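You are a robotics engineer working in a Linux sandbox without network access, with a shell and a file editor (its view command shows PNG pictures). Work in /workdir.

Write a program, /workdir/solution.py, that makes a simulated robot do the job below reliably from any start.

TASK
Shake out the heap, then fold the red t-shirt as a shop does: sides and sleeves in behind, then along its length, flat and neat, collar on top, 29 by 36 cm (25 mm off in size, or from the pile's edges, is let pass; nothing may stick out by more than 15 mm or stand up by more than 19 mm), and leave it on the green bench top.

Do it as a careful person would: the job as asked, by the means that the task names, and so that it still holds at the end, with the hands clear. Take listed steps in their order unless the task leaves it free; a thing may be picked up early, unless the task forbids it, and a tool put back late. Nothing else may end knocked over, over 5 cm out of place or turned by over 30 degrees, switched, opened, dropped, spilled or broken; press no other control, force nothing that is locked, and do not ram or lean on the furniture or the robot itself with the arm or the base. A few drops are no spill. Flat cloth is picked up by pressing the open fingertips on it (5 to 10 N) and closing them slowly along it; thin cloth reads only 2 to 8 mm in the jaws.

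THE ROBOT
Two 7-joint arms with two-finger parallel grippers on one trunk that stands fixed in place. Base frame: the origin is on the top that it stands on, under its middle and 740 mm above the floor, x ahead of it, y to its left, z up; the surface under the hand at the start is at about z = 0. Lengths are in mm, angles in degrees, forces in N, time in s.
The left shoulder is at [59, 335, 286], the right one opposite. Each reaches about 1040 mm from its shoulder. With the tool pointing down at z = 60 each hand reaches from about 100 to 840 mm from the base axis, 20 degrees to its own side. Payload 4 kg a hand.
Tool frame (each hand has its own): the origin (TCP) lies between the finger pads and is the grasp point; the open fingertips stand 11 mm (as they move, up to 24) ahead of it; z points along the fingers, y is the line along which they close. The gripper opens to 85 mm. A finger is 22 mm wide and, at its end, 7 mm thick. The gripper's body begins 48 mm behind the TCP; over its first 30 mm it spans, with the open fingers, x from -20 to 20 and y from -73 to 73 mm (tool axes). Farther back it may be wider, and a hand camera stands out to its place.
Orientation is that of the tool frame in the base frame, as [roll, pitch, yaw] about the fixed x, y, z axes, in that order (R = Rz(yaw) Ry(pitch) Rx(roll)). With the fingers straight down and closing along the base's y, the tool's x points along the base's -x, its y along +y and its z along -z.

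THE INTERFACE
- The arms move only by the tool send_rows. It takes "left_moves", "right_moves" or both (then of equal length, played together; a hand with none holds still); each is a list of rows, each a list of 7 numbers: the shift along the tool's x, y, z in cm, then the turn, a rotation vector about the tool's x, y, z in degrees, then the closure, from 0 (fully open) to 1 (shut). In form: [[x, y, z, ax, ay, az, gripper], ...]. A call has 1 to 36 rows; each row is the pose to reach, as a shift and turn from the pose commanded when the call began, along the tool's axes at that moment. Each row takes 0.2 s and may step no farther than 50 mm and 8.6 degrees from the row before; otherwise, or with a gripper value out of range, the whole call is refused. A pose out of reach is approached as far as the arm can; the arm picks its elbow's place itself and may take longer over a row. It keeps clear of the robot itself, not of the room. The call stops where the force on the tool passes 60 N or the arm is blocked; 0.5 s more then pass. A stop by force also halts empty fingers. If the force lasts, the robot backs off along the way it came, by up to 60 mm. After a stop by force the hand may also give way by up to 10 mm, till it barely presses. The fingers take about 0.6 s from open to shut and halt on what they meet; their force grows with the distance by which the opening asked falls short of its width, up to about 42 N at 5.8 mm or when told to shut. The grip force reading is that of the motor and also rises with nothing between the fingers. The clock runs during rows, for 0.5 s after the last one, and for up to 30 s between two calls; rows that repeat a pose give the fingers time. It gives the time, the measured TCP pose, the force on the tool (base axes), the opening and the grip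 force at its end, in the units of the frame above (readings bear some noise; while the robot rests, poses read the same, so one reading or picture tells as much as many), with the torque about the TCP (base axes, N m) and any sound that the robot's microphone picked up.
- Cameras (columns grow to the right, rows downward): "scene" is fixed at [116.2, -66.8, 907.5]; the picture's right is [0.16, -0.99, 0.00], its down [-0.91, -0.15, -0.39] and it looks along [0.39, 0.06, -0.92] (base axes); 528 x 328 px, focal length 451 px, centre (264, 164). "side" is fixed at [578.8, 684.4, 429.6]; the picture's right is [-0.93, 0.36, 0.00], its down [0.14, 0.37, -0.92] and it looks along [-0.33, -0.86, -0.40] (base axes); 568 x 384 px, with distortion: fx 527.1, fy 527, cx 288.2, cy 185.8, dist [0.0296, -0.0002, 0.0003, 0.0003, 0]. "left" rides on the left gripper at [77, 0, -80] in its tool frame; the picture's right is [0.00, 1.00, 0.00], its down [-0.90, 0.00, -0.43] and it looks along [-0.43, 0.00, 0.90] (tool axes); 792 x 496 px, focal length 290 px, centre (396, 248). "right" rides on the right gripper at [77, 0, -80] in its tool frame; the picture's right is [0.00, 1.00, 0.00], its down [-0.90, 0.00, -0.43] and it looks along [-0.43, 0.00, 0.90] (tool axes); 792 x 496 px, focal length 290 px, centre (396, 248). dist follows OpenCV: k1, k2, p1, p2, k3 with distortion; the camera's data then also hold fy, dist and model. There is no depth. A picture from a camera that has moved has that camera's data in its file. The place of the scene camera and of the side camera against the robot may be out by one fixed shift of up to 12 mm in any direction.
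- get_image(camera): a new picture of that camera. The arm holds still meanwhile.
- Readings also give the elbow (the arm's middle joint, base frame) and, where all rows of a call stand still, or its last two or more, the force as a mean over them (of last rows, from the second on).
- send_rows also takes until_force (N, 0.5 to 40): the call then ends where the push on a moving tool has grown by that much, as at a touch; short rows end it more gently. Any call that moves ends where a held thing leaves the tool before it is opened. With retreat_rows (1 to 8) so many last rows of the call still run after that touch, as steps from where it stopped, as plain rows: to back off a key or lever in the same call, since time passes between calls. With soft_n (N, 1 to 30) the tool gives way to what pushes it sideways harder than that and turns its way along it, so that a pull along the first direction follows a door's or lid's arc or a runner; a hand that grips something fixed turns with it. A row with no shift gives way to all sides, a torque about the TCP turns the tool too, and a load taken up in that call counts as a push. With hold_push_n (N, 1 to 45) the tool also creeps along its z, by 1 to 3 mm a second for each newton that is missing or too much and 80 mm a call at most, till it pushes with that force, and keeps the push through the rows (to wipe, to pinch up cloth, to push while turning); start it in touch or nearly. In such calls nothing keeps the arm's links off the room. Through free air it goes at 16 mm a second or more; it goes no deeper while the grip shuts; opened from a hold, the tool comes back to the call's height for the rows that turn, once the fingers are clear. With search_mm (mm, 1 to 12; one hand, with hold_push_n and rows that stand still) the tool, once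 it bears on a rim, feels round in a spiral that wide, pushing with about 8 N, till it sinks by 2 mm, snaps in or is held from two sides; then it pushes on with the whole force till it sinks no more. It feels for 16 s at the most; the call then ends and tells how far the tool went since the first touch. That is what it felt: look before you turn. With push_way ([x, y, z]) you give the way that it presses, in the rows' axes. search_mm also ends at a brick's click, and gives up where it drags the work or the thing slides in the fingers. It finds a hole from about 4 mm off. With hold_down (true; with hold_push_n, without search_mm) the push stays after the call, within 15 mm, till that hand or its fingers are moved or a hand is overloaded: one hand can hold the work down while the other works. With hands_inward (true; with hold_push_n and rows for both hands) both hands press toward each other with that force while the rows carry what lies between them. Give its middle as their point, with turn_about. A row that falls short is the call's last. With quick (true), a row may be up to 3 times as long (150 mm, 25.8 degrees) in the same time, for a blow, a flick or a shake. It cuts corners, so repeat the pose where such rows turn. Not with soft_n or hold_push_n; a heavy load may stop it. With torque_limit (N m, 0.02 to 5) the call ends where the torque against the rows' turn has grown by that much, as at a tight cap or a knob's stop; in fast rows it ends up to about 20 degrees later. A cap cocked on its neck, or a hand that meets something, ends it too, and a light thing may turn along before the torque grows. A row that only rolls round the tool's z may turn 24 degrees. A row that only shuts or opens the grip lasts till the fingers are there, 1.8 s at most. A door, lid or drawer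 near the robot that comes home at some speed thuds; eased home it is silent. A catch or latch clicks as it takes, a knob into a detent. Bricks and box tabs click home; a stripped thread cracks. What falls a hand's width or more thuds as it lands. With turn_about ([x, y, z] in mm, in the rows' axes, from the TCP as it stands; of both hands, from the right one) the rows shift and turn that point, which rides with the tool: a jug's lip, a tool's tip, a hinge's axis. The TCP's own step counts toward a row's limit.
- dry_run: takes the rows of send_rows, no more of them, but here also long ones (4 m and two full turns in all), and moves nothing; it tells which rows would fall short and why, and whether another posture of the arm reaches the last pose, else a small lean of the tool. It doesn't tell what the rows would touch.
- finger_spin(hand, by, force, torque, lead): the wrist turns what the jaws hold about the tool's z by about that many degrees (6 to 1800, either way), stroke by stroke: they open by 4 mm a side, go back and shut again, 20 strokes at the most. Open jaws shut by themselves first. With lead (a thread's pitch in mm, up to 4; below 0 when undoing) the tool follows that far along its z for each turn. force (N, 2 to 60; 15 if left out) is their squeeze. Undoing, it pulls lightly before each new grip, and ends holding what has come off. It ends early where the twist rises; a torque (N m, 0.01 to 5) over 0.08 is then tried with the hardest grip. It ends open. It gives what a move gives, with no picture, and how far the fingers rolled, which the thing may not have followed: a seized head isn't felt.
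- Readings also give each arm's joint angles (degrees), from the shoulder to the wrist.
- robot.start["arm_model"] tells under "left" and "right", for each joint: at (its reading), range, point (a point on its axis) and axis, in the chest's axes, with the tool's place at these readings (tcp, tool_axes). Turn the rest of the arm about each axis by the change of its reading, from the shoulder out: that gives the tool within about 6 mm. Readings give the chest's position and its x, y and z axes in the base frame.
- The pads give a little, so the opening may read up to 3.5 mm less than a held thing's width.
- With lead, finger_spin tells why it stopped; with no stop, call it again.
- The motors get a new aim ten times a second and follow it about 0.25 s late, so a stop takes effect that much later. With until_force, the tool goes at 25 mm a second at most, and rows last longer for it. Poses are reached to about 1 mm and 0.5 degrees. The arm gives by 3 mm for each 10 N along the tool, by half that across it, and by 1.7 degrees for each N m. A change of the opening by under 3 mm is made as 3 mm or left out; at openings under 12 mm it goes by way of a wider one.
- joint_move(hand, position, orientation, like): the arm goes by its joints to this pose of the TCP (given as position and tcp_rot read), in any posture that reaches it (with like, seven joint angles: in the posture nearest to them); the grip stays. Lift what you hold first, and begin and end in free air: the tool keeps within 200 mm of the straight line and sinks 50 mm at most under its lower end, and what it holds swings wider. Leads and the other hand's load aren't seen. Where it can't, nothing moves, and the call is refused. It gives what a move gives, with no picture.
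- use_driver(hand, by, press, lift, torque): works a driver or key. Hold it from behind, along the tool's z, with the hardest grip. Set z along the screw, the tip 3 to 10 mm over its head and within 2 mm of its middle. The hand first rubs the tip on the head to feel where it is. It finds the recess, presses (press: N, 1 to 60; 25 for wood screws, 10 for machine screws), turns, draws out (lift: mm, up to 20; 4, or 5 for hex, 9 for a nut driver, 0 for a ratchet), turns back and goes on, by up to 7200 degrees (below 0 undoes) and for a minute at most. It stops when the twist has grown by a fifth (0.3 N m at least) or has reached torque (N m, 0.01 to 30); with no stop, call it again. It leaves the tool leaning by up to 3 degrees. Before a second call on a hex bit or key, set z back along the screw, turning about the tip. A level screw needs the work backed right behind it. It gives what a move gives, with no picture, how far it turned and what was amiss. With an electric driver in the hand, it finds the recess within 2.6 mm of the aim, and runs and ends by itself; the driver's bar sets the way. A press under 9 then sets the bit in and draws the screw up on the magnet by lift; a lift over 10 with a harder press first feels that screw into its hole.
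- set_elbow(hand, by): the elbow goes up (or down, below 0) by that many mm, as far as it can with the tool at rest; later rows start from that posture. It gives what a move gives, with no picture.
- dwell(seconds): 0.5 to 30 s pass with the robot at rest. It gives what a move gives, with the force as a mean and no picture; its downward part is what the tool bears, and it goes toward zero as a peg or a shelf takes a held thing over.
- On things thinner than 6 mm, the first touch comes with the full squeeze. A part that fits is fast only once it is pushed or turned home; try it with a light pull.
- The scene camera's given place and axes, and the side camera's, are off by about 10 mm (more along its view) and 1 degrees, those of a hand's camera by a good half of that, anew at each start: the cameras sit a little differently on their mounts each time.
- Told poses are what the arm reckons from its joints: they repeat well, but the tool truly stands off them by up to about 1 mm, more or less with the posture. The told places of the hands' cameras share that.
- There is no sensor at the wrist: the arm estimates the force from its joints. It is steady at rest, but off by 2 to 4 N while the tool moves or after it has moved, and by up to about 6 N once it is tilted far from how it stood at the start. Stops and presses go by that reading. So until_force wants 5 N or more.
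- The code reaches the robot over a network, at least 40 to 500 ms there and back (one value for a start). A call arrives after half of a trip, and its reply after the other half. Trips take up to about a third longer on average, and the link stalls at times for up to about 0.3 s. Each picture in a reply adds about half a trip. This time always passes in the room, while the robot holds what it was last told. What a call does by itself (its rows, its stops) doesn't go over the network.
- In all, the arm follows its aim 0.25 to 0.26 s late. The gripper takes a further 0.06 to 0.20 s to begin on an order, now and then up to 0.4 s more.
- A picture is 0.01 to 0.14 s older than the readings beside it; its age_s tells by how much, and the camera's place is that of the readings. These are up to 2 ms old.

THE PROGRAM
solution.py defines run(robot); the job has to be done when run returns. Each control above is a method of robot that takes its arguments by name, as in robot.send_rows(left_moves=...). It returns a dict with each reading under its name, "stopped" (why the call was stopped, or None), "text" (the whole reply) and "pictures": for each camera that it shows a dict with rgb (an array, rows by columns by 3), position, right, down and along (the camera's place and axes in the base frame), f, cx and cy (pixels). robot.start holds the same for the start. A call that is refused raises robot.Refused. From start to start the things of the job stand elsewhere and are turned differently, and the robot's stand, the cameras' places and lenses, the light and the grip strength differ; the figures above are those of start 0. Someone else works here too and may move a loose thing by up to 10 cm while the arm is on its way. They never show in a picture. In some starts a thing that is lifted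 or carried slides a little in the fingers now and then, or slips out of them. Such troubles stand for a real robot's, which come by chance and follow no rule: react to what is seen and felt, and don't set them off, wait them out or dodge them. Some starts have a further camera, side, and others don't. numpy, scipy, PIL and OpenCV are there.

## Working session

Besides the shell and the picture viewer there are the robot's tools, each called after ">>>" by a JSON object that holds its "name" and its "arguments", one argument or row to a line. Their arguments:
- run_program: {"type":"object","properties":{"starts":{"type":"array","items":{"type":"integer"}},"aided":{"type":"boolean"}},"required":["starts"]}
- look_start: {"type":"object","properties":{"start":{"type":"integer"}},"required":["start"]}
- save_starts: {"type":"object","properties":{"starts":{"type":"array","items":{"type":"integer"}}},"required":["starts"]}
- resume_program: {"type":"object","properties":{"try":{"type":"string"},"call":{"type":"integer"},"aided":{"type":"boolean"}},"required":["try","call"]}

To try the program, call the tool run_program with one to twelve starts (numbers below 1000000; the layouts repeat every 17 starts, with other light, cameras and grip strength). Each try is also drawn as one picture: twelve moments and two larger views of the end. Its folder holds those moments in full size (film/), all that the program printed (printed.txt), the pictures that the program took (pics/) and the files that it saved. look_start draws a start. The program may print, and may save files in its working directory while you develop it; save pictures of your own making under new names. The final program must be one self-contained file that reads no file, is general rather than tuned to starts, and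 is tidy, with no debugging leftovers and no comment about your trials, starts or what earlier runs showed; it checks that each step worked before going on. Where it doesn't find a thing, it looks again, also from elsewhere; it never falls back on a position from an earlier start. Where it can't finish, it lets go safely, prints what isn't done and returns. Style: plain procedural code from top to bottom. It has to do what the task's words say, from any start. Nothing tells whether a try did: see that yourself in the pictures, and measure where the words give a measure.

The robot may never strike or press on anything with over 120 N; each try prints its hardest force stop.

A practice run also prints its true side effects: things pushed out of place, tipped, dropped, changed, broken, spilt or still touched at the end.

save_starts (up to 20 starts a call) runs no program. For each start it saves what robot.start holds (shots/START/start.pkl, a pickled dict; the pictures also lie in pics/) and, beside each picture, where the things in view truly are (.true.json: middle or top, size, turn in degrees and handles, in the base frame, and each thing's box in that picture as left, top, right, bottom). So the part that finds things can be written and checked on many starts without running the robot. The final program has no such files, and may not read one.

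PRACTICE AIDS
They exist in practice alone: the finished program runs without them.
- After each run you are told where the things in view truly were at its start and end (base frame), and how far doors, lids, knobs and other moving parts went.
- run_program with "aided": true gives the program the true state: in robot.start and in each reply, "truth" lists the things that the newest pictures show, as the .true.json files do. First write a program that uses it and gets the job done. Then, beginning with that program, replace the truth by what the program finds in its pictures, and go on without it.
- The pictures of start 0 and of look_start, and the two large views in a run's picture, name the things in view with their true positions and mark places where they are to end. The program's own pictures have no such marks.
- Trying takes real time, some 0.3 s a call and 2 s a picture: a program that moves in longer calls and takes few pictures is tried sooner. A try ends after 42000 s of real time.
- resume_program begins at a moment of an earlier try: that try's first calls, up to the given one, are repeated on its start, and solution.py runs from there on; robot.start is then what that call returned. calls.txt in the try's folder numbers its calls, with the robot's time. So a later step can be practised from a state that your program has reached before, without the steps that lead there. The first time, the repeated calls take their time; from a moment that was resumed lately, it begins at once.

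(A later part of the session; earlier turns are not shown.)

```bash
cd /workdir; cat dev/cloth.py; sed -n 1,200p dev/jit.py | head -70; which gcc cc g++ clang tcc as ld
```

```text
import numpy as np,cv2
from scipy.spatial import Delaunay
from jit import *
f4=lambda a:np.ascontiguousarray(np.c_[a,np.zeros(len(a))],np.float32)
@jit
def boxes(x:V,v:V,el:I,k:int,n:int,lo:V,hi:V,vm:float,dt:float,pad:float):
    for e in range(n):
        a=1e9;b=-1e9
        for j in range(k):
            i=el[e*k+j];p=x[i];q=p+(v[i]-vm)*dt
            a=min(a,min(p,q));b=max(b,max(p,q))
        lo[e]=a-pad;hi[e]=b+pad
@jit
def sweep(lo:V,hi:V,kl:F,kh:F,ids:I,n:int,ne:int,nt:int,el:I,rest:V,out:I,cap:int):
    m=0
    for a in range(n):
        la=lo[a];ha=hi[a];top=kh[a];ia=ids[a]
        for b in range(a+1,n):
            if kl[b]>top:break
            if anylt(min(ha-lo[b],hi[b]-la),0.0):continue
            ib=ids[b];p=ia;q=ib
            if ne>0:
                i0=el[p*2];i1=el[p*2+1];j0=el[q*2];j1=el[q*2+1]
                if i0==j0 or i0==j1 or i1==j0 or i1==j1:continue
                i2=j0;i3=j1
            else:
                if p<nt:p=ib;q=ia
                if p<nt or q>=nt:continue
                i0=p-nt;i1=el[q*3];i2=el[q*3+1];i3=el[q*3+2]
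                if i0==i1 or i0==i2 or i0==i3:continue
            if m<cap:
                out[m*4]=i0;out[m*4+1]=i1;out[m*4+2]=i2;out[m*4+3]=i3;m+=1
    return m
@jit
def narrow(x:V,v:V,gh:I,c:I,n:int,ee:int,ci:I,cw:V,cn:V,m:int,cap:int,h:float,dt:float):
    for k in range(n):
        i0=c[k*4];i1=c[k*4+1];i2=c[k*4+2];i3=c[k*4+3]
        if ee>0:
            d1=x[i1]-x[i0];d2=x[i3]-x[i2];r=x[i0]-x[i2]
            a=dot(d1,d1);e=dot(d2,d2);b=dot(d1,d2);f=dot(d2,r);g=dot(d1,r);den=a*e-b*b+1.0
            s=(b*f-g*e)/den
            if s<-0.05 or s>1.05:continue
            t=(a*f-b*g)/den
            if t<-0.05 or t>1.05:continue
            s=min(max(s,0.0),1.0);t=min(max((b*s+f)/e,0.0),1.0);s=min(max((b*t-g)/a,0.0),1.0)
            w0=1.0-s;w1=s;w2=t-1.0;w3=-t;nn=r+d1*s-d2*t
        else:
            d1=x[i2]-x[i1];d2=x[i3]-x[i1];r=x[i0]-x[i1]
            a=dot(d1,d1);e=dot(d2,d2);b=dot(d1,d2);f=dot(d2,r);g=dot(d1,r);den=a*e-b*b+0.001
            s=(g*e-b*f)/den;t=(a*f-b*g)/den
            if min(min(s,t),1.0-s-t)<-0.25:continue
            if s<0.0:s=0.0;t=min(max(f/e,0.0),1.0)
            elif t<0.0:t=0.0;s=min(max(g/a,0.0),1.0)
            elif s+t>1.0:t=min(max((f-g-b+a)/(a+e-b-b),0.0),1.0);s=1.0-t
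            w0=1.0;w1=s+t-1.0;w2=-s;w3=-t;nn=r-d1*s-d2*t
        dd=sqrt(dot(nn,nn)+1e-9);nn=nn/dd
        vr=dot(nn,v[i0]*w0+v[i1]*w1+v[i2]*w2+v[i3]*w3)
        if dd+min(vr,0.0)*dt*1.5>h+1.5:continue
        if m<cap:
            ci[m*4]=i0;ci[m*4+1]=i1;ci[m*4+2]=i2;ci[m*4+3]=i3
            cw[m*4]=w0;cw[m*4+1]=w1;cw[m*4+2]=w2;cw[m*4+3]=w3;cn[m]=nn;m+=1
    return m
@jit
def untangle(x:V,lo:V,hi:V,kl:F,kh:F,ids:I,n:int,nt:int,T:I,ed:I,eo:I,gh:I,G:V):
    m=0
    for a in range(n):
        la=lo[a];ha=hi[a];top=kh[a];ia=ids[a]
        for b in range(a+1,n):
            if kl[b]>top:break
            if anylt(min(ha-lo[b],hi[b]-la),0.0):continue
            p=ia;q=ids[b]
            if p<nt:p=q;q=ia
            if p<nt or q>=nt:continue
            p-=nt;i0=ed[p*2];i1=ed[p*2+1];j0=T[q*3];j1=T[q*3+1];j2=T[q*3+2]
            if i0==j0 or i0==j1 or i0==j2 or i1==j0 or i1==j1 or i1==j2:continue
            d1=x[j1]-x[j0];d2=x[j2]-x[j0];nn=cross(d1,d2);r=x[i0]-x[j0];E=x[i1]-x[i0];en=dot(E,nn)
            t=-dot(r,nn)/(en+1e-9)
            if t<0.0 or t>1.0:continue
            r=r+E*t;k=dot(nn,nn)+1e-9;s=dot(cross(r,d2),nn)/k;u=dot(cross(d1,r),nn)/k
            if min(min(s,u),1.0-s-u)<0.0:continue
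            m+=1;gh[i0]=4;gh[i1]=4;gh[j0]=4;gh[j1]=4;gh[j2]=4;g=0.0
            for j in range(2):
                if eo[p*2+j]>=0:
                    o=x[eo[p*2+j]]-x[i0];M=cross(E,o);R=cross(nn,M);R=R/sqrt(dot(R,R)+1e-9)
                    if dot(cross(E,R),M)<0.0:R=-R
                    g+=R-nn*dot(E,R)/(en+1e-9)
            g=g/sqrt(dot(g,g)+1.0)
            G[i0]+=g*(1.0-t);G[i1]+=g*t;G[j0]-=g*(1.0-s-u);G[j1]-=g*s;G[j2]-=g*u
    return m
@jit
def sub(x:V,v:V,xp:V,w:V,nr:V,n:int,ed:I,el:F,ne:int,be:I,bw:V,nb:int,ci:I,cw:V,cn:V,nc:int,pl:V,pd:F,npl:int,sp:V,sv:V,sr:F,si:I,ns:int,steps:int,dt:float,h:float,muc:float,mut:float,comp:float,drag:float,damp:float):
    for it in range(steps):
        for i in range(n):
            u=v[i];xp[i]=x[i]
            if w[i]>0.0:
                un=dot(u,nr[i])
                u=u*(1.0-damp*dt)+vec(0,0,-9810)*dt-nr[i]*un*min((abs(un)+300.0)*drag*dt,0.5)
            x[i]=x[i]+u*dt
        for k in range(nb):
            i0=be[k*4];i1=be[k*4+1];i2=be[k*4+2];i3=be[k*4+3]
            b=bw[k*2];w0=lane(b,0);w1=lane(b,1);w2=lane(b,2);w3=lane(b,3)
            d=(x[i0]*w0+x[i1]*w1+x[i2]*w2+x[i3]*w3)*bw[k*2+1]
            d=d+(d-(xp[i0]*w0+xp[i1]*w1+xp[i2]*w2+xp[i3]*w3)*bw[k*2+1])*20.0
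            x[i0]-=d*w0*w[i0];x[i1]-=d*w1*w[i1];x[i2]-=d*w2*w[i2];x[i3]-=d*w3*w[i3]
        for k in range(ne):
            i0=ed[k*2];i1=ed[k*2+1];d=x[i1]-x[i0];w0=w[i0];w1=w[i1]
            e=1.0-el[k]*rsqrt(dot(d,d)+1e-6)
            d=d*(max(e,0.0)+min(e,0.0)*comp)/(w0+w1+1e-6)
            x[i0]+=d*w0;x[i1]-=d*w1
        for k in range(nc):
            i0=ci[k*4];i1=ci[k*4+1];i2=ci[k*4+2];i3=ci[k*4+3]
            w0=cw[k*4];w1=cw[k*4+1];w2=cw[k*4+2];w3=cw[k*4+3];nn=cn[k]
            r=x[i0]*w0+x[i1]*w1+x[i2]*w2+x[i3]*w3;e=h-dot(r,nn)
            if e>0.0:
                d=r-(xp[i0]*w0+xp[i1]*w1+xp[i2]*w2+xp[i3]*w3);un=dot(d,nn)
                e=min(e,max(max(-un,0.0)+0.05,e-h*0.4))
                d=d-nn*un
                d=(nn*e-d*min(1.0,muc*e*rsqrt(dot(d,d)+1e-12)))/(w0*w0*w[i0]+w1*w1*w[i1]+w2*w2*w[i2]+w3*w3*w[i3]+0.05)
                x[i0]+=d*w0*w[i0];x[i1]+=d*w1*w[i1];x[i2]+=d*w2*w[i2];x[i3]+=d*w3*w[i3]
        for k in range(ns):
            i=si[k*2];j=si[k*2+1];d=x[i]-sp[j]-sv[j]*dt*tofloat(it);e=sqrt(dot(d,d)+1e-6)
            if e<sr[j]:x[i]+=d*min(sr[j]-e,1.0)/e*w[i]
        for i in range(n):
            p=x[i]
            if w[i]>0.0:
                for k in range(npl):
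                    nn=pl[k];e=pd[k]-dot(p,nn)
                    if e>0.0:
                        d=p-xp[i];d=d-nn*dot(d,nn)
                        p=p+nn*e-d*min(1.0,mut*e*rsqrt(dot(d,d)+1e-12))
                x[i]=p
            v[i]=(p-xp[i])/dt
@jit
def near(x:V,n:int,sp:V,sr:F,m:int,out:I,cap:int,pad:float):
    c=0
    for j in range(m):
        p=sp[j];r=sr[j]+pad;r=r*r
        for i in range(n):
            d=x[i]-p
            if dot(d,d)<r and c<cap:out[c*2]=i;out[c*2+1]=j;c+=1
    return c
@jit
def normals(x:V,n:int,t:I,nt:int,nr:V):
    for i in range(n):nr[i]=0.0
    for k in range(nt):
        a=t[k*3];b=t[k*3+1];c=t[k*3+2];d=cross(x[b]-x[a],x[c]-x[a]);nr[a]+=d;nr[b]+=d;nr[c]+=d
    for i in range(n):nr[i]=nr[i]/sqrt(dot(nr[i],nr[i])+1.0)
@jit
def raster(p:V,col:V,t:I,nt:int,img:V,zb:F,W:int,H:int):
    for k in range(nt):
        a=p[t[k*3]];b=p[t[k*3+1]];c=p[t[k*3+2]]
        lo=min(a,min(b,c));hi=max(a,max(b,c))
        if lane(lo,2)<=0.0:continue
        lo=max(lo+0.999,0.0);ar=lane(cross(b-a,c-a),2)
        if abs(ar)<1e-6:continue
        x0=toint(min(lane(lo,0),9999.0));x1=toint(max(min(lane(hi,0)+1.0,tofloat(W)),0.0));y0=toint(min(lane(lo,1),9999.0));y1=toint(max(min(lane(hi,1)+1.0,tofloat(H)),0.0))
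        for y in range(y0,y1):
            for x in range(x0,x1):
                q=vec(1,0,0)*tofloat(x)+vec(0,1,0)*tofloat(y)
                u=lane(cross(b-q,c-q),2)/ar;s=lane(cross(c-q,a-q),2)/ar;r=1.0-u-s
                if min(u,min(s,r))<-1e-4:continue
                z=lane(a*u+b*s+c*r,2);o=y*W+x
                if z>zb[o]:zb[o]=z;img[o]=col[t[k*3]]*u+col[t[k*3+1]]*s+col[t[k*3+2]]*r
ICM=3.
LEN=678
SHAPE=dict(hem=247,pit=(242,LEN-282),cuff_lo=(289,LEN-290),cuff_hi=(366,LEN-186),mid=(302,LEN-124),sho=(208,LEN-62),base=(85,LEN-20),neck=(77,LEN),front=65,back=17)
def mesh(S=SHAPE,res=24):
    half=[(S['hem'],0),S['pit'],S['cuff_lo'],S['cuff_hi'],S['mid'],S['sho'],S['base'],S['neck']];joined=[1,1,0,1,1,1,1]
    pts={};P=[];T=[];side=[]
    for face,dep in((1,S['front']),(-1,S['back'])):
        b=[];sh=[]
        for i in range(7):
            a,c=np.array(half[i],float),np.array(half[i+1],float);n=max(1,round(np.linalg.norm(c-a)/res))
            for k in range(n):b.append(a+(c-a)*k/n);sh.append(bool(joined[i]) or k==0)
        b.append(np.array(half[7],float));sh.append(True)
        n=max(3,round(np.pi*(S['neck'][0]+dep)/2/res))
        nk=[np.array([S['neck'][0]*np.cos(t),S['neck'][1]-dep*np.sin(t)]) for t in np.linspace(0,np.pi,n+1)[1:-1]]
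        n=round(2*S['hem']/res);hm=[np.array([t,0.]) for t in np.linspace(-S['hem'],S['hem'],n+1)[1:-1]]
        B=np.array(b+nk+[q*[-1,1] for q in b[::-1]]+hm);sh=sh+[False]*len(nk)+sh[::-1]+[False]*len(hm)
        poly=B.astype(np.float32).reshape(-1,1,2)
        G=[(x+(j%2)*res/2+face*res/4,y) for j,y in enumerate(np.arange(res*.85,800,res*.866)) for x in np.arange(-20,20)*res]
        G=[g for g in G if cv2.pointPolygonTest(poly,(float(g[0]),float(g[1])),True)>res*.55]
        Q=np.vstack([B,G]);sh+=[False]*len(G);ids=[]
        for q,s in zip(Q,sh):
            k=(round(q[0],1),round(q[1],1),0 if s else face)
            if k not in pts:pts[k]=len(P);P.append([q[0],q[1],k[2]])
            ids.append(pts[k])
        for t in Delaunay(Q).simplices:
            c=Q[t].mean(0);u,v=Q[t[1]]-Q[t[0]],Q[t[2]]-Q[t[0]];ar=u[0]*v[1]-u[1]*v[0]
            if abs(ar)>10 and cv2.pointPolygonTest(poly,(float(c[0]),float(c[1])),False)>0:
                T.append([ids[i] for i in (t if ar>0 else t[::-1])]);side.append(face)
    return np.array(P,float),np.array(T,np.int32),np.array(side)
class Cloth:
    def __init__(s,S=SHAPE,bend=0.0035,h=2.6,muc=.4,mut=.6,comp=.15,drag=.0015,damp=.6):
        s.S=S;s.P,s.T,s.side=mesh(S);P=s.P;s.n=n=len(P);s.par=(h,muc,mut,comp,drag,damp);s.h=h
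        E={}
        for k,t in enumerate(s.T):
            for i in range(3):E.setdefault(tuple(sorted((t[i],t[(i+1)%3]))),[]).append((t[(i+2)%3],s.side[k]))
        rng=np.random.default_rng(0);keys=list(E);rng.shuffle(keys)
        s.ed=np.array(keys,np.int32);s.el=np.linalg.norm(P[s.ed[:,0],:2]-P[s.ed[:,1],:2],axis=1).astype(np.float32)
        be=[];bw=[];s.eo=np.array([([a for a,g in E[tuple(k)]]+[-1])[:2] for k in keys],np.int32);s.gh=np.zeros(n,np.int32);s.k=0;s.nx=0
        for k in keys:
            for f in(1,-1):
                o=[a for a,g in E[tuple(k)] if g==f]
                if len(o)==2:
                    i=[*k,*o];w=np.linalg.svd(np.c_[P[i,:2]-P[i,:2].mean(0),np.ones(4)].T)[2][-1];be.append(i);bw+=[w,[bend]*4]
        s.be=np.array(be,np.int32);s.bw=np.array(bw,np.float32)
        s.x=f4(P*[1,1,h*.6]+[0,0,5]);s.v=s.x*0;s.xp=s.x*0;s.nr=s.x*0;s.w=np.ones((n,4),np.float32)
        s.rest=f4(P*[1,1,40]);s.pl=f4(np.array([[0,0,1.]]));s.pd=np.array([h/2],np.float32)
        s.cap=120000;s.ce=np.zeros(s.cap*4,np.int32);s.cv=s.ce.copy();s.ci=s.ce.copy();s.cw=np.zeros((s.cap*4,4),np.float32);s.cn=np.zeros((s.cap,4),np.float32);s.si=np.zeros(20000,np.int32)
        s.vi=np.arange(n,dtype=np.int32);at=lambda x,y:int(np.linalg.norm(P[:,:2]-[x,y],axis=1).argmin())
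        s.corners=[at(-S['hem'],0),at(S['hem'],0),at(*S['cuff_lo']),at(-S['cuff_lo'][0],S['cuff_lo'][1])];s.neck=at(0,S['neck'][1]-S['back'])
    def box(s,el,k,vm):
        n=el.size//k;lo=np.zeros((n,4),np.float32);hi=lo.copy();boxes(s.x,s.v,el,k,n,lo,hi,vm,.024,s.h/2+1.2);return lo,hi
    def step(s,pin=None,goal=None,sp=None,sv=None,sr=None):
        "20 ms"
        vm=s.v.mean(0);ax=int(s.x.std(0).argmax());s.w[:]=1
        if pin is not None and len(pin):s.w[pin]=0;s.v[pin,:3]=(goal-s.x[pin,:3])/.02
        def sw(lo,hi,ne,nt,el,out):
            o=np.argsort(lo[:,ax]).astype(np.int32);lo=lo[o];hi=hi[o]
            return sweep(lo,hi,lo[:,ax].copy(),hi[:,ax].copy(),o,len(o),ne,nt,el,s.rest,out,s.cap)
        e=s.box(s.ed,2,vm);ne=sw(*e,1,0,s.ed,s.ce);a,b=s.box(s.T,3,vm),s.box(s.vi,1,vm);s.k+=1
        if s.nx or s.k%5==0:
            lo,hi=np.vstack([a[0],e[0]])+np.float32(s.h/2+1.1),np.vstack([a[1],e[1]])-np.float32(s.h/2+1.1);o=np.argsort(lo[:,ax]).astype(np.int32);lo=lo[o];hi=hi[o];G=s.x*0;s.gh=np.maximum(s.gh-2,0)
            s.nx=untangle(s.x,lo,hi,lo[:,ax].copy(),hi[:,ax].copy(),o,len(o),len(s.T),s.T,s.ed,s.eo,s.gh,G)
            if s.nx:G/=np.maximum(1,np.linalg.norm(G,axis=1))[:,None];s.x+=G*s.w*np.float32(ICM)
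            else:s.gh[:]=0
        nv=sw(np.vstack([a[0],b[0]]),np.vstack([a[1],b[1]]),0,len(s.T),s.T,s.cv)
        normals(s.x,s.n,s.T,len(s.T),s.nr)
        if sp is None:sp=sv=f4(np.zeros((1,3)));sr=np.zeros(1,np.float32)
        ns=near(s.x,s.n,sp,sr,len(sr),s.si,10000,25.)
        for k in range(4):
            m=narrow(s.x,s.v,s.gh,s.cv,nv,0,s.ci,s.cw,s.cn,0,s.cap,s.h,.005);m=narrow(s.x,s.v,s.gh,s.ce,ne,1,s.ci,s.cw,s.cn,m,s.cap,s.h,.005)
            sub(s.x,s.v,s.xp,s.w,s.nr,s.n,s.ed,s.el,len(s.el),s.be,s.bw,len(s.be),s.ci,s.cw,s.cn,m,s.pl,s.pd,len(s.pd),sp+sv*np.float32(k*.005),sv,sr,s.si,ns,5,.001,*s.par)
        s.stat=(ne,nv,m,s.nx)
def draw(cam,X,col,T,img=None,zb=None,size=(400,400)):
    if img is None:img=np.zeros((size[1],size[0],4),np.float32)+np.float32([70,110,70,0]);zb=np.zeros(img.shape[:2],np.float32)
    d=X-cam['position'];z=d@cam['along'];iz=np.where(z>15,1/np.maximum(z,15),-1)
    raster(f4(np.c_[cam['cx']+cam['f']*(d@cam['right'])*iz,cam['cy']+cam['f']*(d@cam['down'])*iz,iz]),f4(col),np.ascontiguousarray(T,np.int32),len(T),img,zb,img.shape[1],img.shape[0])
    return img,zb
def soup(c,tint=False):
    X=c.x[c.T.ravel(),:3].astype(float);n=np.cross(X[1::3]-X[::3],X[2::3]-X[::3]);n/=np.linalg.norm(n,axis=1)[:,None]+1e-9
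    sh=.5+.5*np.abs(n@[.3,.25,.92]);base=np.where((c.side[:,None]<0)&tint,[200,120,50],[175,62,52])
    return X,np.repeat(base*sh[:,None],3,0),np.arange(len(X)).reshape(-1,3)
def texture():
    t=np.ones((2,800,800),np.float32);X,D=np.meshgrid(np.arange(800)-400.,np.arange(800.))
    t*=1+.04*np.sin(X*2*np.pi/9)
    for k,(arcs) in enumerate((((77,0,65),(85,20,68)),((77,0,17),(85,20,17)))):
        m=np.zeros((800,800),np.uint8)
        for w,top,dep in arcs:
            a=np.linspace(0,np.pi,60);cv2.polylines(m,[np.int32(np.c_[400+w*np.cos(a),top+dep*np.sin(a)+1])],False,255,3)
        t[k]*=1-.25*cv2.GaussianBlur(m,(0,0),1)/255
    return t
TEX=texture()
def draw_cloth(c,cam,img,zb,tint):
    X=c.x[c.T.ravel(),:3].astype(float);normals(c.x,c.n,c.T,len(c.T),c.nr);n=np.cross(X[1::3]-X[::3],X[2::3]-X[::3]);n/=np.linalg.norm(n,axis=1)[:,None]+1e-9
    sh=np.repeat((.5+.5*np.abs(n@[.3,.25,.92]))*c.side,3);P=c.P[c.T.ravel()];z0=zb.copy();uv=np.zeros_like(img)
    draw(cam,X,np.c_[P[:,0]+400,LEN-P[:,1],sh],np.arange(len(X)).reshape(-1,3),uv,zb);m=zb>z0;q=uv[m];back=(q[:,2]<0)
    img[m,:3]=np.where((back&tint)[:,None],[200,120,50],[185,68,57])*(np.abs(q[:,2])*TEX[back.astype(int),q[:,1].astype(int).clip(0,799),q[:,0].astype(int).clip(0,799)])[:,None]
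if __name__=='__main__':
    import time,sys
    rows=[]
    for bend in(.002,.005,.012):
        c=Cloth(bend=bend);print(c.n,len(c.T));t0=time.time();ims=[]
        def shot(top):
            m=c.x[:,:3].mean(0)
            cam=dict(position=np.array([m[0],m[1],3000]),right=np.array([1,0,0]),down=np.array([0,-1,0]),along=np.array([0,0,-1])) if top else dict(position=np.array([m[0],m[1]-3000,450]),right=np.array([1,0,0]),down=np.array([0,0,-1]),along=np.array([0,1,0]))
            ims.append(draw({**cam,'f':900,'cx':130,'cy':150},*soup(c,True),size=(260,300))[0][:,:,2::-1])
        def go(i,p,T):
            a=c.x[i,:3].copy();n=int(T/.02)
            for k in range(n):c.step(np.array(i),a+(p-a.mean(0))*(k+1)/n)
        shot(1);i=np.argsort(np.linalg.norm(c.P[:,:2]-[60,300],axis=1))[:3]
        go(i,[60,300,600],2.5);go(i,[60,300,600],1);shot(0);print(c.stat);go(i,[60,300,100],2.5)
        for k in range(50):c.step()
        shot(1);print('heap',np.ptp(c.x,axis=0),c.stat,np.abs(c.v).max())
        i=[c.corners[0]];go(i,[0,300,950],3.5);go(i,[0,300,950],1.5);shot(0);print('hang',c.x[c.corners,2],c.stat)
        go(i,[800,300,20],4);shot(1);print((time.time()-t0)/16);rows.append(np.hstack(ims))
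    cv2.imwrite('/workdir/v/a.png',np.vstack(rows).astype(np.uint8))
"""Tiny Python-subset -> x86-64 compiler. Types: int, and float4 (scalars are broadcast)."""
import ast,inspect,textwrap,mmap,ctypes,struct,numpy as np
V=F=I=None
IR=[0,1,2,6,7,8,9,10,11]
class C:
    def __init__(s,fn):
        s.b=bytearray();s.slots={};s.ty={};s.consts={};s.n=16;s.lab=[];s.fix=[];s.loops=[]
        t=ast.parse(textwrap.dedent(inspect.getsource(fn))).body[0];s.args=[]
        for a in t.args.args:
            s.ty[a.arg]={'int':'i','float':'v'}.get(a.annotation.id,a.annotation.id);s.args.append(a.arg);s.slot(a.arg)
        s.b+=b'\x53\x48\x89\xfb';s.end=s.label();s.block(t.body);s.put(s.end);s.b+=b'\x5b\xc3'
        for pos,l in s.fix:s.b[pos:pos+4]=struct.pack('<i',s.lab[l]-pos-4)
        s.mem=mmap.mmap(-1,len(s.b)+64,prot=7);s.mem.write(bytes(s.b))
        s.f=ctypes.CFUNCTYPE(ctypes.c_int64,ctypes.c_void_p)(ctypes.addressof(ctypes.c_char.from_buffer(s.mem)))
        raw=np.zeros(s.n+64,np.uint8);o=-raw.ctypes.data%16;s.fr=raw[o:o+s.n];s.fi=s.fr.view(np.int64);s.ff=s.fr.view(np.float32);s.addr=s.fr.ctypes.data
        for c,o in s.consts.items():s.fr[o:o+16]=np.frombuffer(c,np.uint8)
    def __call__(s,*a):
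        assert len(a)==len(s.args)
        for n,x in zip(s.args,a):
            o=s.slots[n];t=s.ty[n]
            if t=='i':s.fi[o//8]=x
            elif t=='v':s.ff[o//4:o//4+4]=x
            else:
                assert x.flags.c_contiguous and x.dtype==(np.int32 if t=='I' else np.float32),n
                s.fi[o//8]=x.ctypes.data
        return s.f(s.addr)
    def slot(s,n):
        if n not in s.slots:s.slots[n]=s.n;s.n+=16
        return ('m',3,s.slots[n])
    def const(s,c):
        if c not in s.consts:s.consts[c]=s.n;s.n+=16
        return ('m',3,s.consts[c])
    def label(s):s.lab.append(None);return len(s.lab)-1
    def put(s,l):s.lab[l]=len(s.b)
    def jmp(s,l,cc=None):
        s.b+=b'\xe9' if cc is None else bytes([0x0f,0x80+cc]);s.fix.append((len(s.b),l));s.b+=b'\0\0\0\0'
    def op(s,code,reg,rm,w=0,pre=b'',imm=b''):
        if isinstance(rm,int):base=rm;tail=bytes([0xc0|(reg&7)<<3|rm&7])
        else:base=rm[1];tail=bytes([0x80|(reg&7)<<3|base&7])+struct.pack('<i',rm[2])
        rex=0x40|w<<3|(reg>>3)<<2|base>>3
        s.b+=pre+(bytes([rex]) if rex!=0x40 else b'')+bytes.fromhex(code)+tail+imm
    def typ(s,e):
        if isinstance(e,ast.Constant):return 'i' if isinstance(e.value,int) else 'v'
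        if isinstance(e,ast.Name):return s.ty[e.id]
        if isinstance(e,ast.Subscript):return 'i' if s.ty[e.value.id]=='I' else 'v'
        if isinstance(e,ast.UnaryOp):return s.typ(e.operand)
        if isinstance(e,ast.BinOp):
            a,b=s.typ(e.left),s.typ(e.right);assert a==b,ast.unparse(e);return a
        return 'i' if e.func.id=='toint' else 'v'
    def addr_(s,e,i):
        s.ie(e.slice,i);r=IR[i];s.op('c1',4,r,1,imm=bytes([4 if s.ty[e.value.id]=='V' else 2]));s.op('03',r,s.slot(e.value.id),1);return ('m',r,0)
    def ie(s,e,i,x=12):
        r=IR[i];assert s.typ(e)=='i',ast.unparse(e)
        if isinstance(e,ast.Constant):s.op('c7',0,r,1,imm=struct.pack('<i',e.value))
        elif isinstance(e,ast.Name):s.op('8b',r,s.slot(e.id),1)
        elif isinstance(e,ast.Subscript):s.op('63',r,s.addr_(e,i),1)
        elif isinstance(e,ast.UnaryOp):s.ie(e.operand,i);s.op('f7',3,r,1)
        elif isinstance(e,ast.BinOp):
            s.ie(e.left,i);k=type(e.op).__name__
            if k in('LShift','RShift'):s.op('c1',4 if k=='LShift' else 7,r,1,imm=bytes([e.right.value]));return
            if isinstance(e.right,ast.Name):o=s.slot(e.right.id)
            else:s.ie(e.right,i+1);o=IR[i+1]
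            s.op({'Add':'03','Sub':'2b','Mult':'0faf','BitAnd':'23','BitOr':'0b'}[k],r,o,1)
        else:s.ve(e.args[0],x,i);s.op('0f2c',r,x,1,b'\xf3')
    def vo(s,e,x,i):
        if isinstance(e,ast.Name):assert s.ty[e.id]=='v',e.id;return s.slot(e.id)
        if isinstance(e,ast.Constant):assert isinstance(e.value,float);return s.const(struct.pack('<4f',*[e.value]*4))
        s.ve(e,x,i);return x
    def shuf(s,d,r,m):s.op('0f70',d,r,pre=b'\x66',imm=bytes([m]))
    def ve(s,e,x,i=0):which: no gcc in (/usr/local/sbin:/usr/local/bin:/usr/sbin:/usr/bin:/sbin:/bin)
which: no cc in (/usr/local/sbin:/usr/local/bin:/usr/sbin:/usr/bin:/sbin:/bin)
which: no g++ in (/usr/local/sbin:/usr/local/bin:/usr/sbin:/usr/bin:/sbin:/bin)
which: no clang in (/usr/local/sbin:/usr/local/bin:/usr/sbin:/usr/bin:/sbin:/bin)
which: no tcc in (/usr/local/sbin:/usr/local/bin:/usr/sbin:/usr/bin:/sbin:/bin)
which: no as in (/usr/local/sbin:/usr/local/bin:/usr/sbin:/usr/bin:/sbin:/bin)
which: no ld in (/usr/local/sbin:/usr/local/bin:/usr/sbin:/usr/bin:/sbin:/bin)
```

```bash
cd /workdir; cat dev/mock.py
```

```text
import sys,os,pickle,json,time,importlib.util,numpy as np,cv2
sys.path.insert(0,'/workdir/dev')
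from kin import *
import cloth as CL
from cloth import f4,draw,soup
HB=np.array([[0,45,-60,28],[0,-45,-60,28],[0,0,-100,44],[80,0,-82,22],[-45,0,-110,24],[55,24,-155,26],[55,-24,-155,26],[0,0,-170,46],[0,0,-240,50],[0,0,-310,54]],float)
def tipz(w):return 11+53*(np.cos(np.arcsin((w/2-5.1)/57))-.755)
BT=np.array([[0,1,3],[0,3,2],[4,5,7],[4,7,6],[0,1,5],[0,5,4],[2,3,7],[2,7,6],[0,2,6],[0,6,4],[1,3,7],[1,7,5]])
BV=np.array([[a,b,c] for a in(-1,1) for b in(-1,1) for c in(-1,1)])
def box(c,h):return (c+BV*h)[BT]
def tube(a,b,r,n=10):
    a,b=np.array(a,float),np.array(b,float);d=(b-a)/np.linalg.norm(b-a);u=np.cross(d,[.3,.5,.81]);u/=np.linalg.norm(u);v=np.cross(d,u);t=np.linspace(0,2*np.pi,n+1);o=r*(np.outer(np.cos(t),u)+np.outer(np.sin(t),v));T=[]
    m=max(1,int(np.linalg.norm(b-a)/70));L=np.linspace(a,b,m+1)
    for i in range(n):
        for p,q in zip(L,L[1:]):T+=[[p+o[i],p+o[i+1],q+o[i]],[q+o[i],q+o[i+1],p+o[i+1]]]
        T+=[[a,a+o[i],a+o[i+1]],[b,b+o[i],b+o[i+1]]]
    return np.array(T)
def heap(seed):
    f=f'/workdir/dev/heaps/{seed}.npy'
    if not os.path.exists(f):
        os.makedirs('/workdir/dev/heaps',exist_ok=True);c=CL.Cloth();rng=np.random.default_rng(seed)
        if seed%2:c.x[:,0]*=-1;c.x[:,2]=10-c.x[:,2]
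        i=np.argsort(np.linalg.norm(c.P[:,:2]-c.P[rng.integers(c.n),:2],axis=1))[:2];a=c.x[i,:3].copy();m=a.mean(0)
        for k in range(170):c.step(i,a+(np.array([0,0,900])-m)*min(1,(k+1)/130))
        c.pl=f4(np.array([[0,0,1.]]+[[np.cos(t),np.sin(t),0] for t in np.arange(8)*np.pi/4]))
        for k in range(200):
            c.pd=np.float32([c.h/2]+[-max(120,330-4*k)]*8);c.step(i,a-m+[50*np.cos(k*.09),50*np.sin(k*.13),900-k*3.9])
        c.pl=c.pl[:1].copy();c.pd=c.pd[:1].copy()
        for k in range(60):c.step()
        np.save(f,c.x)
    return np.load(f)
class Robot:
    class Refused(Exception):pass
    def __init__(s,n,seed=0,aided=True,state=None,**ck):
        d=pickle.load(open(f'/workdir/shots/{n}/start.pkl','rb'));s.M=d['arm_model'];s.clock=0;s.aided=aided;s.rng=rng=np.random.default_rng(seed*100+n)
        tr=json.load(open(f'/workdir/shots/{n}/pics/000_scene.true.json'))['things'];s.b=b=tr[0];a=np.radians(b['yaw'])
        s.u=np.array([np.cos(a),np.sin(a),0]);s.v=np.array([np.sin(a),-np.cos(a),0]);s.wall=s.v@b['top']+390;s.end=s.u@b['top']+639
        s.c=c=CL.Cloth(**ck);x=heap(seed)[:,:3];x=Rot.from_euler('z',rng.uniform(0,6.3)).apply(x-x.mean(0)*[1,1,0])+np.array(tr[1]['centre'])*[1,1,0];x-=s.v*max(0,(x@s.v).max()-s.wall+5);c.x=f4(x)
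        if state is not None:c.x=f4(state(s))
        c.pl=f4(np.array([[0,0,1],-s.v]));c.pd=np.float32([c.h/2,-s.wall+2])
        s.q={h:np.array(d[h+'_joint angles']) for h in('left','right')};s.cmd={h:fk(s.M[h],s.q[h])[:2] for h in s.q};s.w={h:85. for h in s.q};s.g={h:85. for h in s.q};s.held={h:None for h in s.q};s.w0=dict(s.w)
        s.cams={k:v for k,v in d['pictures'].items() if k in('scene','side')};s.err={k:(rng.normal(0,3 if k in s.q else 7,3),Rot.from_rotvec(rng.normal(0,.3 if k in s.q else .6,3),degrees=True).as_matrix()) for k in d['pictures']}
        s.still=99;s.awake=0;s.film=[];s.ev=[];s.cpu=None;s.comp=0;s.lastsp=None;s.slip=float(os.environ.get('SLIP',0));s.lost=False;s.layers=1;s.sticky=None
        s.fixed=np.array([[60,y,z,48] for y in(330,-330) for z in range(0,300,30)]+[[0,0,z,48] for z in(0,30,60,90)]+[[-.2*(z-90),0,z,22] for z in range(110,900,25)],float)
        s.start={**s.rep(),'arm_model':s.M,'chest position':[0,0,286.],'pictures':{k:s.pic(k) for k in d['pictures']}};s.cpu=time.process_time()
    def truth(s):
        c=s.c;x=c.x[:,:3].astype(float);m=np.zeros((400,400),np.uint8)
        for t in ((x[:,:2]-x[:,:2].mean(0))/4+200)[c.T].astype(np.int32):cv2.fillConvexPoly(m,t,1)
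        A=c.P[c.T[c.side>0],:2];u,v=A[:,1]-A[:,0],A[:,2]-A[:,0];A=np.abs(u[:,0]*v[:,1]-u[:,1]*v[:,0]).sum()/2
        return [s.b,dict(name='red t-shirt',centre=x.mean(0).round().tolist(),own_corners=x[c.corners].round().tolist(),neck=x[c.neck].round().tolist(),top_z=round(x[:,2].max()),lies_open=round(m.sum()*16/A,2))]
    def rep(s,stopped=None):
        r={'stopped':stopped,'clock':round(s.clock,1),'pictures':{},'text':''}
        if s.aided:r['truth']=s.truth()
        F=s.forces()
        for h in s.q:
            p,Rm,P,A=fk(s.M[h],s.q[h]);r[h+'_position']=np.round(p,1).tolist();r[h+'_tcp_rot']=Rot.from_matrix(Rm).as_euler('xyz',degrees=True).round(1).tolist();r[h+'_force']=(F[h]+s.rng.normal(0,1.0,3)).round(1).tolist()
            r[h+'_gripper_width']=round(max(s.w[h],4.3 if s.held[h] else 0),1);r[h+'_joint angles']=s.q[h].round(1).tolist();r[h+'_elbow']=P[3].tolist()
        s.cpu=time.process_time();return r
    def forces(s):
        F={h:np.zeros(3) for h in s.q}
        if all(s.held.values()):
            i,j=s.held['left'][0],s.held['right'][0];c=s.c;d=c.x[i,None,:3]-c.x[j,:3];L=np.linalg.norm(d,axis=2);e=(L-np.linalg.norm(c.P[i,None,:2]-c.P[j,:2],axis=2)*1.01).max()
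            f=max(0,e)*.3*d.mean((0,1))/L.mean();F={'left':-f,'right':f}
        for h in s.q:
            p,Rm,_,_=fk(s.M[h],s.q[h]);F[h][2]+=max(0,3-(p+Rm[:,2]*tipz(s.w[h]))[2])*3.3
        return F
    def balls(s,h):
        p,Rm,P,A=fk(s.M[h],s.q[h]);B=[np.c_[p+HB[:,:3]@Rm.T,HB[:,3]]]
        for a,b in((P[5],P[3]),(P[3],P[1])):B.append(np.c_[np.linspace(a,b,7)[1:],[48]*6])
        return np.vstack(B),p,Rm
    def tick(s,T=.1):
        "advance 0.1 s to the present q"
        c=s.c;n=int(round(T/.02));B={h:s.balls(h) for h in s.q};pin=[];goal=[]
        for h in s.q:
            _,p,Rm=B[h];w=s.w[h];s.w[h]+=np.clip(s.g[h]-w,-140*T,140*T);loc=(c.x[:,:3]-p)@Rm
            if s.held[h] and s.w[h]>w and s.w[h]>9:s.held[h]=None
            if s.w[h]<w and w>8 and not s.held[h]:
                tz=tipz(w);k=(np.abs(loc[:,0])<14)&(np.abs(loc[:,1])<w/2+3)&(loc[:,2]<tz+(1 if p[2]>45 else 4))&(loc[:,2]>tz-40)
                if k.any():
                    i=np.nonzero(k)[0];s.held[h]=(i,loc[i].copy(),w,p[2]<45);s.ev.append(f'{s.clock:.1f} {h} holds {len(i)} at {c.P[i].mean(0).round().tolist()} spread {np.ptp(c.P[i,:2],axis=0).round().tolist()}')
            if s.held[h] and s.slip and s.w[h]<1 and p[2]>80 and s.rng.random()<s.slip*T:s.held[h]=None;s.lost=True;s.ev.append(f'{s.clock:.1f} {h} SLIP')
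            if s.held[h]:
                i,l,w0,flat=s.held[h];k=max(s.w[h],9)/w0;l2=l*[1,k,1];l2[:,2]+=tipz(s.w[h])-tipz(w0)
                if flat:l2[:,2]-=np.maximum(w0/2+3-np.abs(l[:,1]),0)*np.sqrt(max(0,1-k*k))*.9
                pin+=list(i);goal+=list(p+l2@Rm.T)
        if all(s.held.values()) and np.linalg.norm(s.forces()['left'][:2])>30:h=('left','right')[s.rng.integers(2)];s.held[h]=None;s.lost=True;s.ev.append(f'{s.clock:.1f} {h} TORN');pin=[];goal=[]
        sp=np.vstack([B['left'][0],B['right'][0],s.fixed]);old=s.lastsp if s.lastsp is not None else sp;s.lastsp=sp;s.clock+=T
        for h in s.q:
            b=B[h][0];gap=min((s.wall-b[:,:3]@s.v-b[:,3]).min(),(b[:,:3]@s.u-b[:,3]-s.end+1278).min(),(b[:,2]-b[:,3]).min())
            if gap<0 and not(s.ev and 'HIT' in s.ev[-1]):s.ev.append(f'{s.clock:.1f} {h} HIT room {gap:.0f}')
        a,b=B['left'][0],B['right'][0];gap=(np.linalg.norm(a[:,None,:3]-b[:,:3],axis=2)-a[:,3:]-b[:,3]).min()
        if gap<0 and not(s.ev and 'HIT' in s.ev[-1]):s.ev.append(f'{s.clock:.1f} HIT arms {gap:.0f}')
        nearby=min(np.linalg.norm(c.x[::5,:3]-B[h][1],axis=1).min() for h in s.q)<70
        if pin or nearby:s.still=min(s.still,0)
        if s.still<.8:
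            s.awake+=T;pin=np.array(pin,int);a=c.x[pin,:3].copy();x0=c.x.copy();sv=f4((sp-old)[:,:3]/T)
            for k in range(n):c.step(pin,a+(np.array(goal).reshape(-1,3)-a)*(k+1)/n,f4(old[:,:3]+(sp-old)[:,:3]*k/n),sv,np.float32(sp[:,3]-6))
            s.still=s.still+T if np.abs(c.x-x0).max()<3 else 0
    def enter(s):
        t=time.process_time()-s.cpu;s.comp+=t
        for k in range(int(np.ceil(min(t,3)/.1))):s.tick()
    def snap(s):
        cam=dict(position=np.array([380,0,2600.])+s.u*(s.end-640)*.5,right=-s.u,down=-s.v,along=np.array([0,0,-1.]),f=640,cx=160,cy=100);cam['position']=s.u*(s.end-500)+s.v*(s.wall-370)+[0,0,2600]
        im=s.render(cam,(320,220),True,thin=True);cv2.putText(im,f'{s.clock:.0f}',(2,12),0,.45,(255,255,255));s.film.append(im)
    def send_rows(s,left_moves=None,right_moves=None,quick=False,hold_push_n=None,until_force=None,**k):
        s.enter();mv={h:np.array(m) for h,m in(('left',left_moves),('right',right_moves)) if m is not None};n=len(list(mv.values())[0]);c0=dict(s.cmd);stop=None
        for h,m in mv.items():
            z=np.vstack([np.zeros(7),m]);R=Rot.from_rotvec(z[:,3:6],degrees=True);k=3 if quick else 1;da=np.degrees((R[:-1].inv()*R[1:]).magnitude()).max();dp=np.linalg.norm(np.diff(z[:,:3],axis=0),axis=1).max()
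            if n>36 or len(m)!=n or dp>5*k or da>8.6*k or m[:,6].min()<0 or m[:,6].max()>1:raise s.Refused(f'row too long {dp} {da}')
        for i in range(n):
            q1={};dq=0
            for h,m in mv.items():
                p=c0[h][0]+c0[h][1]@m[i,:3]*10;R=c0[h][1]@Rot.from_rotvec(m[i,3:6],degrees=True).as_matrix();s.g[h]=85*(1-m[i,6])
                if hold_push_n:p[2]=1-R[2,2]*tipz(s.g[h])
                q1[h],e=ik(s.M[h],s.q[h],p,R,8);s.cmd[h]=(p,R) if e<3 else fk(s.M[h],q1[h])[:2];dq=max(dq,np.abs(q1[h]-s.q[h]).max())
                if e>5 and not(s.ev and 'SHORT' in s.ev[-1]):s.ev.append(f'{s.clock:.1f} {h} SHORT {e:.0f} {q1[h].round()}')
            k=max(2,int(np.ceil(dq/7.5)));q0=dict(s.q)
            for j in range(k):
                for h in q1:s.q[h]=q0[h]+(q1[h]-q0[h])*(j+1)/k
                s.tick()
            f=max(np.linalg.norm(x) for x in s.forces().values())
            if f>60 or(until_force and f>until_force):stop='force';break
            if s.lost:stop='the held thing left the tool';s.lost=False;break
        if stop:s.cmd={h:fk(s.M[h],s.q[h])[:2] for h in s.q}
        for j in range(6):s.tick()
        s.snap();return s.rep(stop)
    def dwell(s,seconds):
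        s.enter()
        for j in range(int(seconds*10)):s.tick()
        return s.rep()
    def set_elbow(s,hand,by):
        s.enter();m=s.M[hand];q=s.q[hand];p,R,P,A=fk(m,q);z0=P[3,2];sg=np.sign(by)
        for it in range(150):
            _,_,P,A=fk(m,q);nv=np.linalg.svd(jac(p,P,A))[2][-1];z=[fk(m,q+nv*d)[2][3,2] for d in(1.5,-1.5)];k=int(np.argmax(np.array(z)*sg))
            if (z[k]-P[3,2])*sg<=0 or (P[3,2]-z0)*sg>=abs(by):break
            q,_=ik(m,q+nv*(1.5,-1.5)[k],p,R)
        s.q[hand]=q
        for j in range(16):s.tick()
        return s.rep()
    def joint_move(s,hand,position,orientation,like):
        s.enter();s.q[hand],e=ik(s.M[hand],np.array(like,float),np.array(position),Rot.from_euler('xyz',orientation,degrees=True).as_matrix(),60);s.lastsp=None
        for j in range(50):s.tick()
        return s.rep()
    def render(s,cam,size,tint=False,thin=False):
        W,H=size;X,Y=np.meshgrid((np.arange(W,dtype=np.float32)-cam['cx'])/cam['f'],(np.arange(H,dtype=np.float32)-cam['cy'])/cam['f']);o=cam['position']
        comp=lambda a:X*np.float32(cam['right']@a)+Y*np.float32(cam['down']@a)+np.float32(cam['along']@a)
        du,dv,dz=comp(s.u),comp(s.v),comp(np.array([0,0,1.]));t=np.where(dz<-1e-4,-o[2]/np.minimum(dz,-1e-4),1e5);tw=np.where(dv>1e-4,(s.wall-o@s.v)/np.maximum(dv,1e-4),1e5);tt=np.minimum(t,tw)
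        U,Vv,Z=o@s.u+du*tt,o@s.v+dv*tt,o[2]+dz*tt;lab=np.where(tw<t,np.where(Z<240,1,2),np.where((Vv<s.wall-780)|(U<s.end-1278)|(tt>9e4),3,np.where(U>s.end,4,0)))
        img=np.float32([[72,102,72,0],[66,32,10,0],[112,108,80,0],[80,72,55,0],[100,48,22,0]])[lab];zb=(1/tt).astype(np.float32)
        if not thin:
            if not hasattr(s,'tex'):s.tex=sum(cv2.resize(s.rng.normal(0,a,(n,n)).astype(np.float32),(700,700),interpolation=cv2.INTER_CUBIC) for n,a in((15,.05),(40,.035),(100,.025),(250,.012)))
            img*=(1+cv2.remap(s.tex,np.float32(U/3+350),np.float32(Vv/3+350),1,borderMode=cv2.BORDER_REFLECT))[...,None]
        CL.draw_cloth(s.c,cam,img,zb,tint);parts=[(tube([0,0,0],[0,0,90],48),120),(tube([0,0,90],[-160,0,900],16),70),(tube(s.u*(s.end-1140)+s.v*(s.wall-263),s.u*(s.end-1140)+s.v*(s.wall-263)+[0,0,60],105),[50,68,105])]
        for h in s.q:
            p,Rm,P,A=fk(s.M[h],s.q[h]);w=s.w[h];tz=tipz(w);k=.3 if thin else 1
            parts+=[(tube(P[0]*[1,1,0],P[1]+[0,0,40],46),170),(tube(P[1],P[3],46*k),170),(tube(P[3],P[5],44*k),170),(tube(P[5],p-Rm[:,2]*142,42*k),170)]
            G=[tube([0,0,-142],[0,0,-66],30*k)]+[box(np.array([0,g*(w/2+4),tz-19]),[11,4,19]) for g in(1,-1)]+[tube([0,g*(w/2+10),tz-38],[0,g*(w/4+42),-62],12) for g in(1,-1)]
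            if np.linalg.norm(p-o)>130:G+=[box(np.array([80,0,-85]),[14,14,14]),box(np.array([50,0,-155]),[28*k,45*k,12])]
            parts.append((np.vstack(G)@Rm.T+p,35))
        for T,col in parts:
            n=np.cross(T[:,1]-T[:,0],T[:,2]-T[:,0]);sh=.6+.4*np.abs(n@[.3,.25,.92])/(np.linalg.norm(n,axis=1)+1e-9);draw(cam,T.reshape(-1,3),np.repeat(sh[:,None]*np.ones(3)*col,3,0),np.arange(T.size//3).reshape(-1,3),img,zb)
        if not thin:img=cv2.GaussianBlur(img,(0,0),.8)+s.rng.normal(0,2,(H,W,1)).astype(np.float32)
        return np.ascontiguousarray(img[...,:3].clip(0,255).astype(np.uint8))
    def pic(s,k):
        if k in s.q:
            p,R,_,_=fk(s.M[k],s.q[k]);cam=dict(position=p+R@[77,0,-80],right=R@[0,1.,0],down=R@[-.9021,0,-.4315],along=R@[-.4315,0,.9021],f=289.5,cx=396.,cy=248.);size=(792,496)
        else:cam={a:b for a,b in s.cams[k].items() if a not in('rgb','dist')};R=np.eye(3);size=s.cams[k]['rgb'].shape[1::-1]
        d,E=s.err[k];E=R@E@R.T;true={**cam,'position':cam['position']+R@d,**{a:E@cam[a] for a in('right','down','along')}}
        return {**cam,'age_s':.05,'rgb':s.render(true,size)}
    def get_image(s,camera):
        s.enter();s.tick();r={'stopped':None,'pictures':{camera:s.pic(camera)}}
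        if s.aided:r['truth']=s.truth()
        s.cpu=time.process_time();return r
    def preset(s,W,frame,stage,pictures):
        c=int(os.environ.get('HUNG',0))
        if not c:return frame,stage,pictures
        frame=W['frames'][c];P=s.c.P;L=P[:,1].max();t=P[:,0]+145;z=3+1.6*P[:,2]+np.clip(-t/8+.5,0,1)*(7-3.2*P[:,2]);b=np.abs(t)
        xy=frame['origin']+np.c_[b,c*(P[:,1]-L+378)]@frame['axes'];s.c.x=f4(np.c_[xy,z]);s.c.v*=0
        for k in range(40):s.c.step()
        return frame,'hung',None
    def savefilm(s,f,cols=5,last=40):
        F=s.film[-last:] or [np.zeros((220,320,3),np.uint8)];F=F+[F[0]*0]*(-len(F)%cols);cv2.imwrite(f,np.vstack([np.hstack(F[i:i+cols]) for i in range(0,len(F),cols)])[:,:,::-1])
def load(f):
    sp=importlib.util.spec_from_file_location('sol',f);m=importlib.util.module_from_spec(sp);sp.loader.exec_module(m);return m
if __name__=='__main__':
    m=load(os.path.abspath(sys.argv[1]));n,seed=int(sys.argv[2]),int(sys.argv[3]);d=f'/workdir/loc/{n}_{seed}';os.makedirs(d,exist_ok=True);os.chdir(d);os.system('rm -f *')
    r=Robot(n,seed);t0=time.time()
    try:m.run(r)
    finally:
        r.savefilm('film.png');print(*r.ev,sep='\n');print('clock',round(r.clock),'awake',round(r.awake),'compute',round(r.comp,1),'real',round(time.time()-t0))
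```

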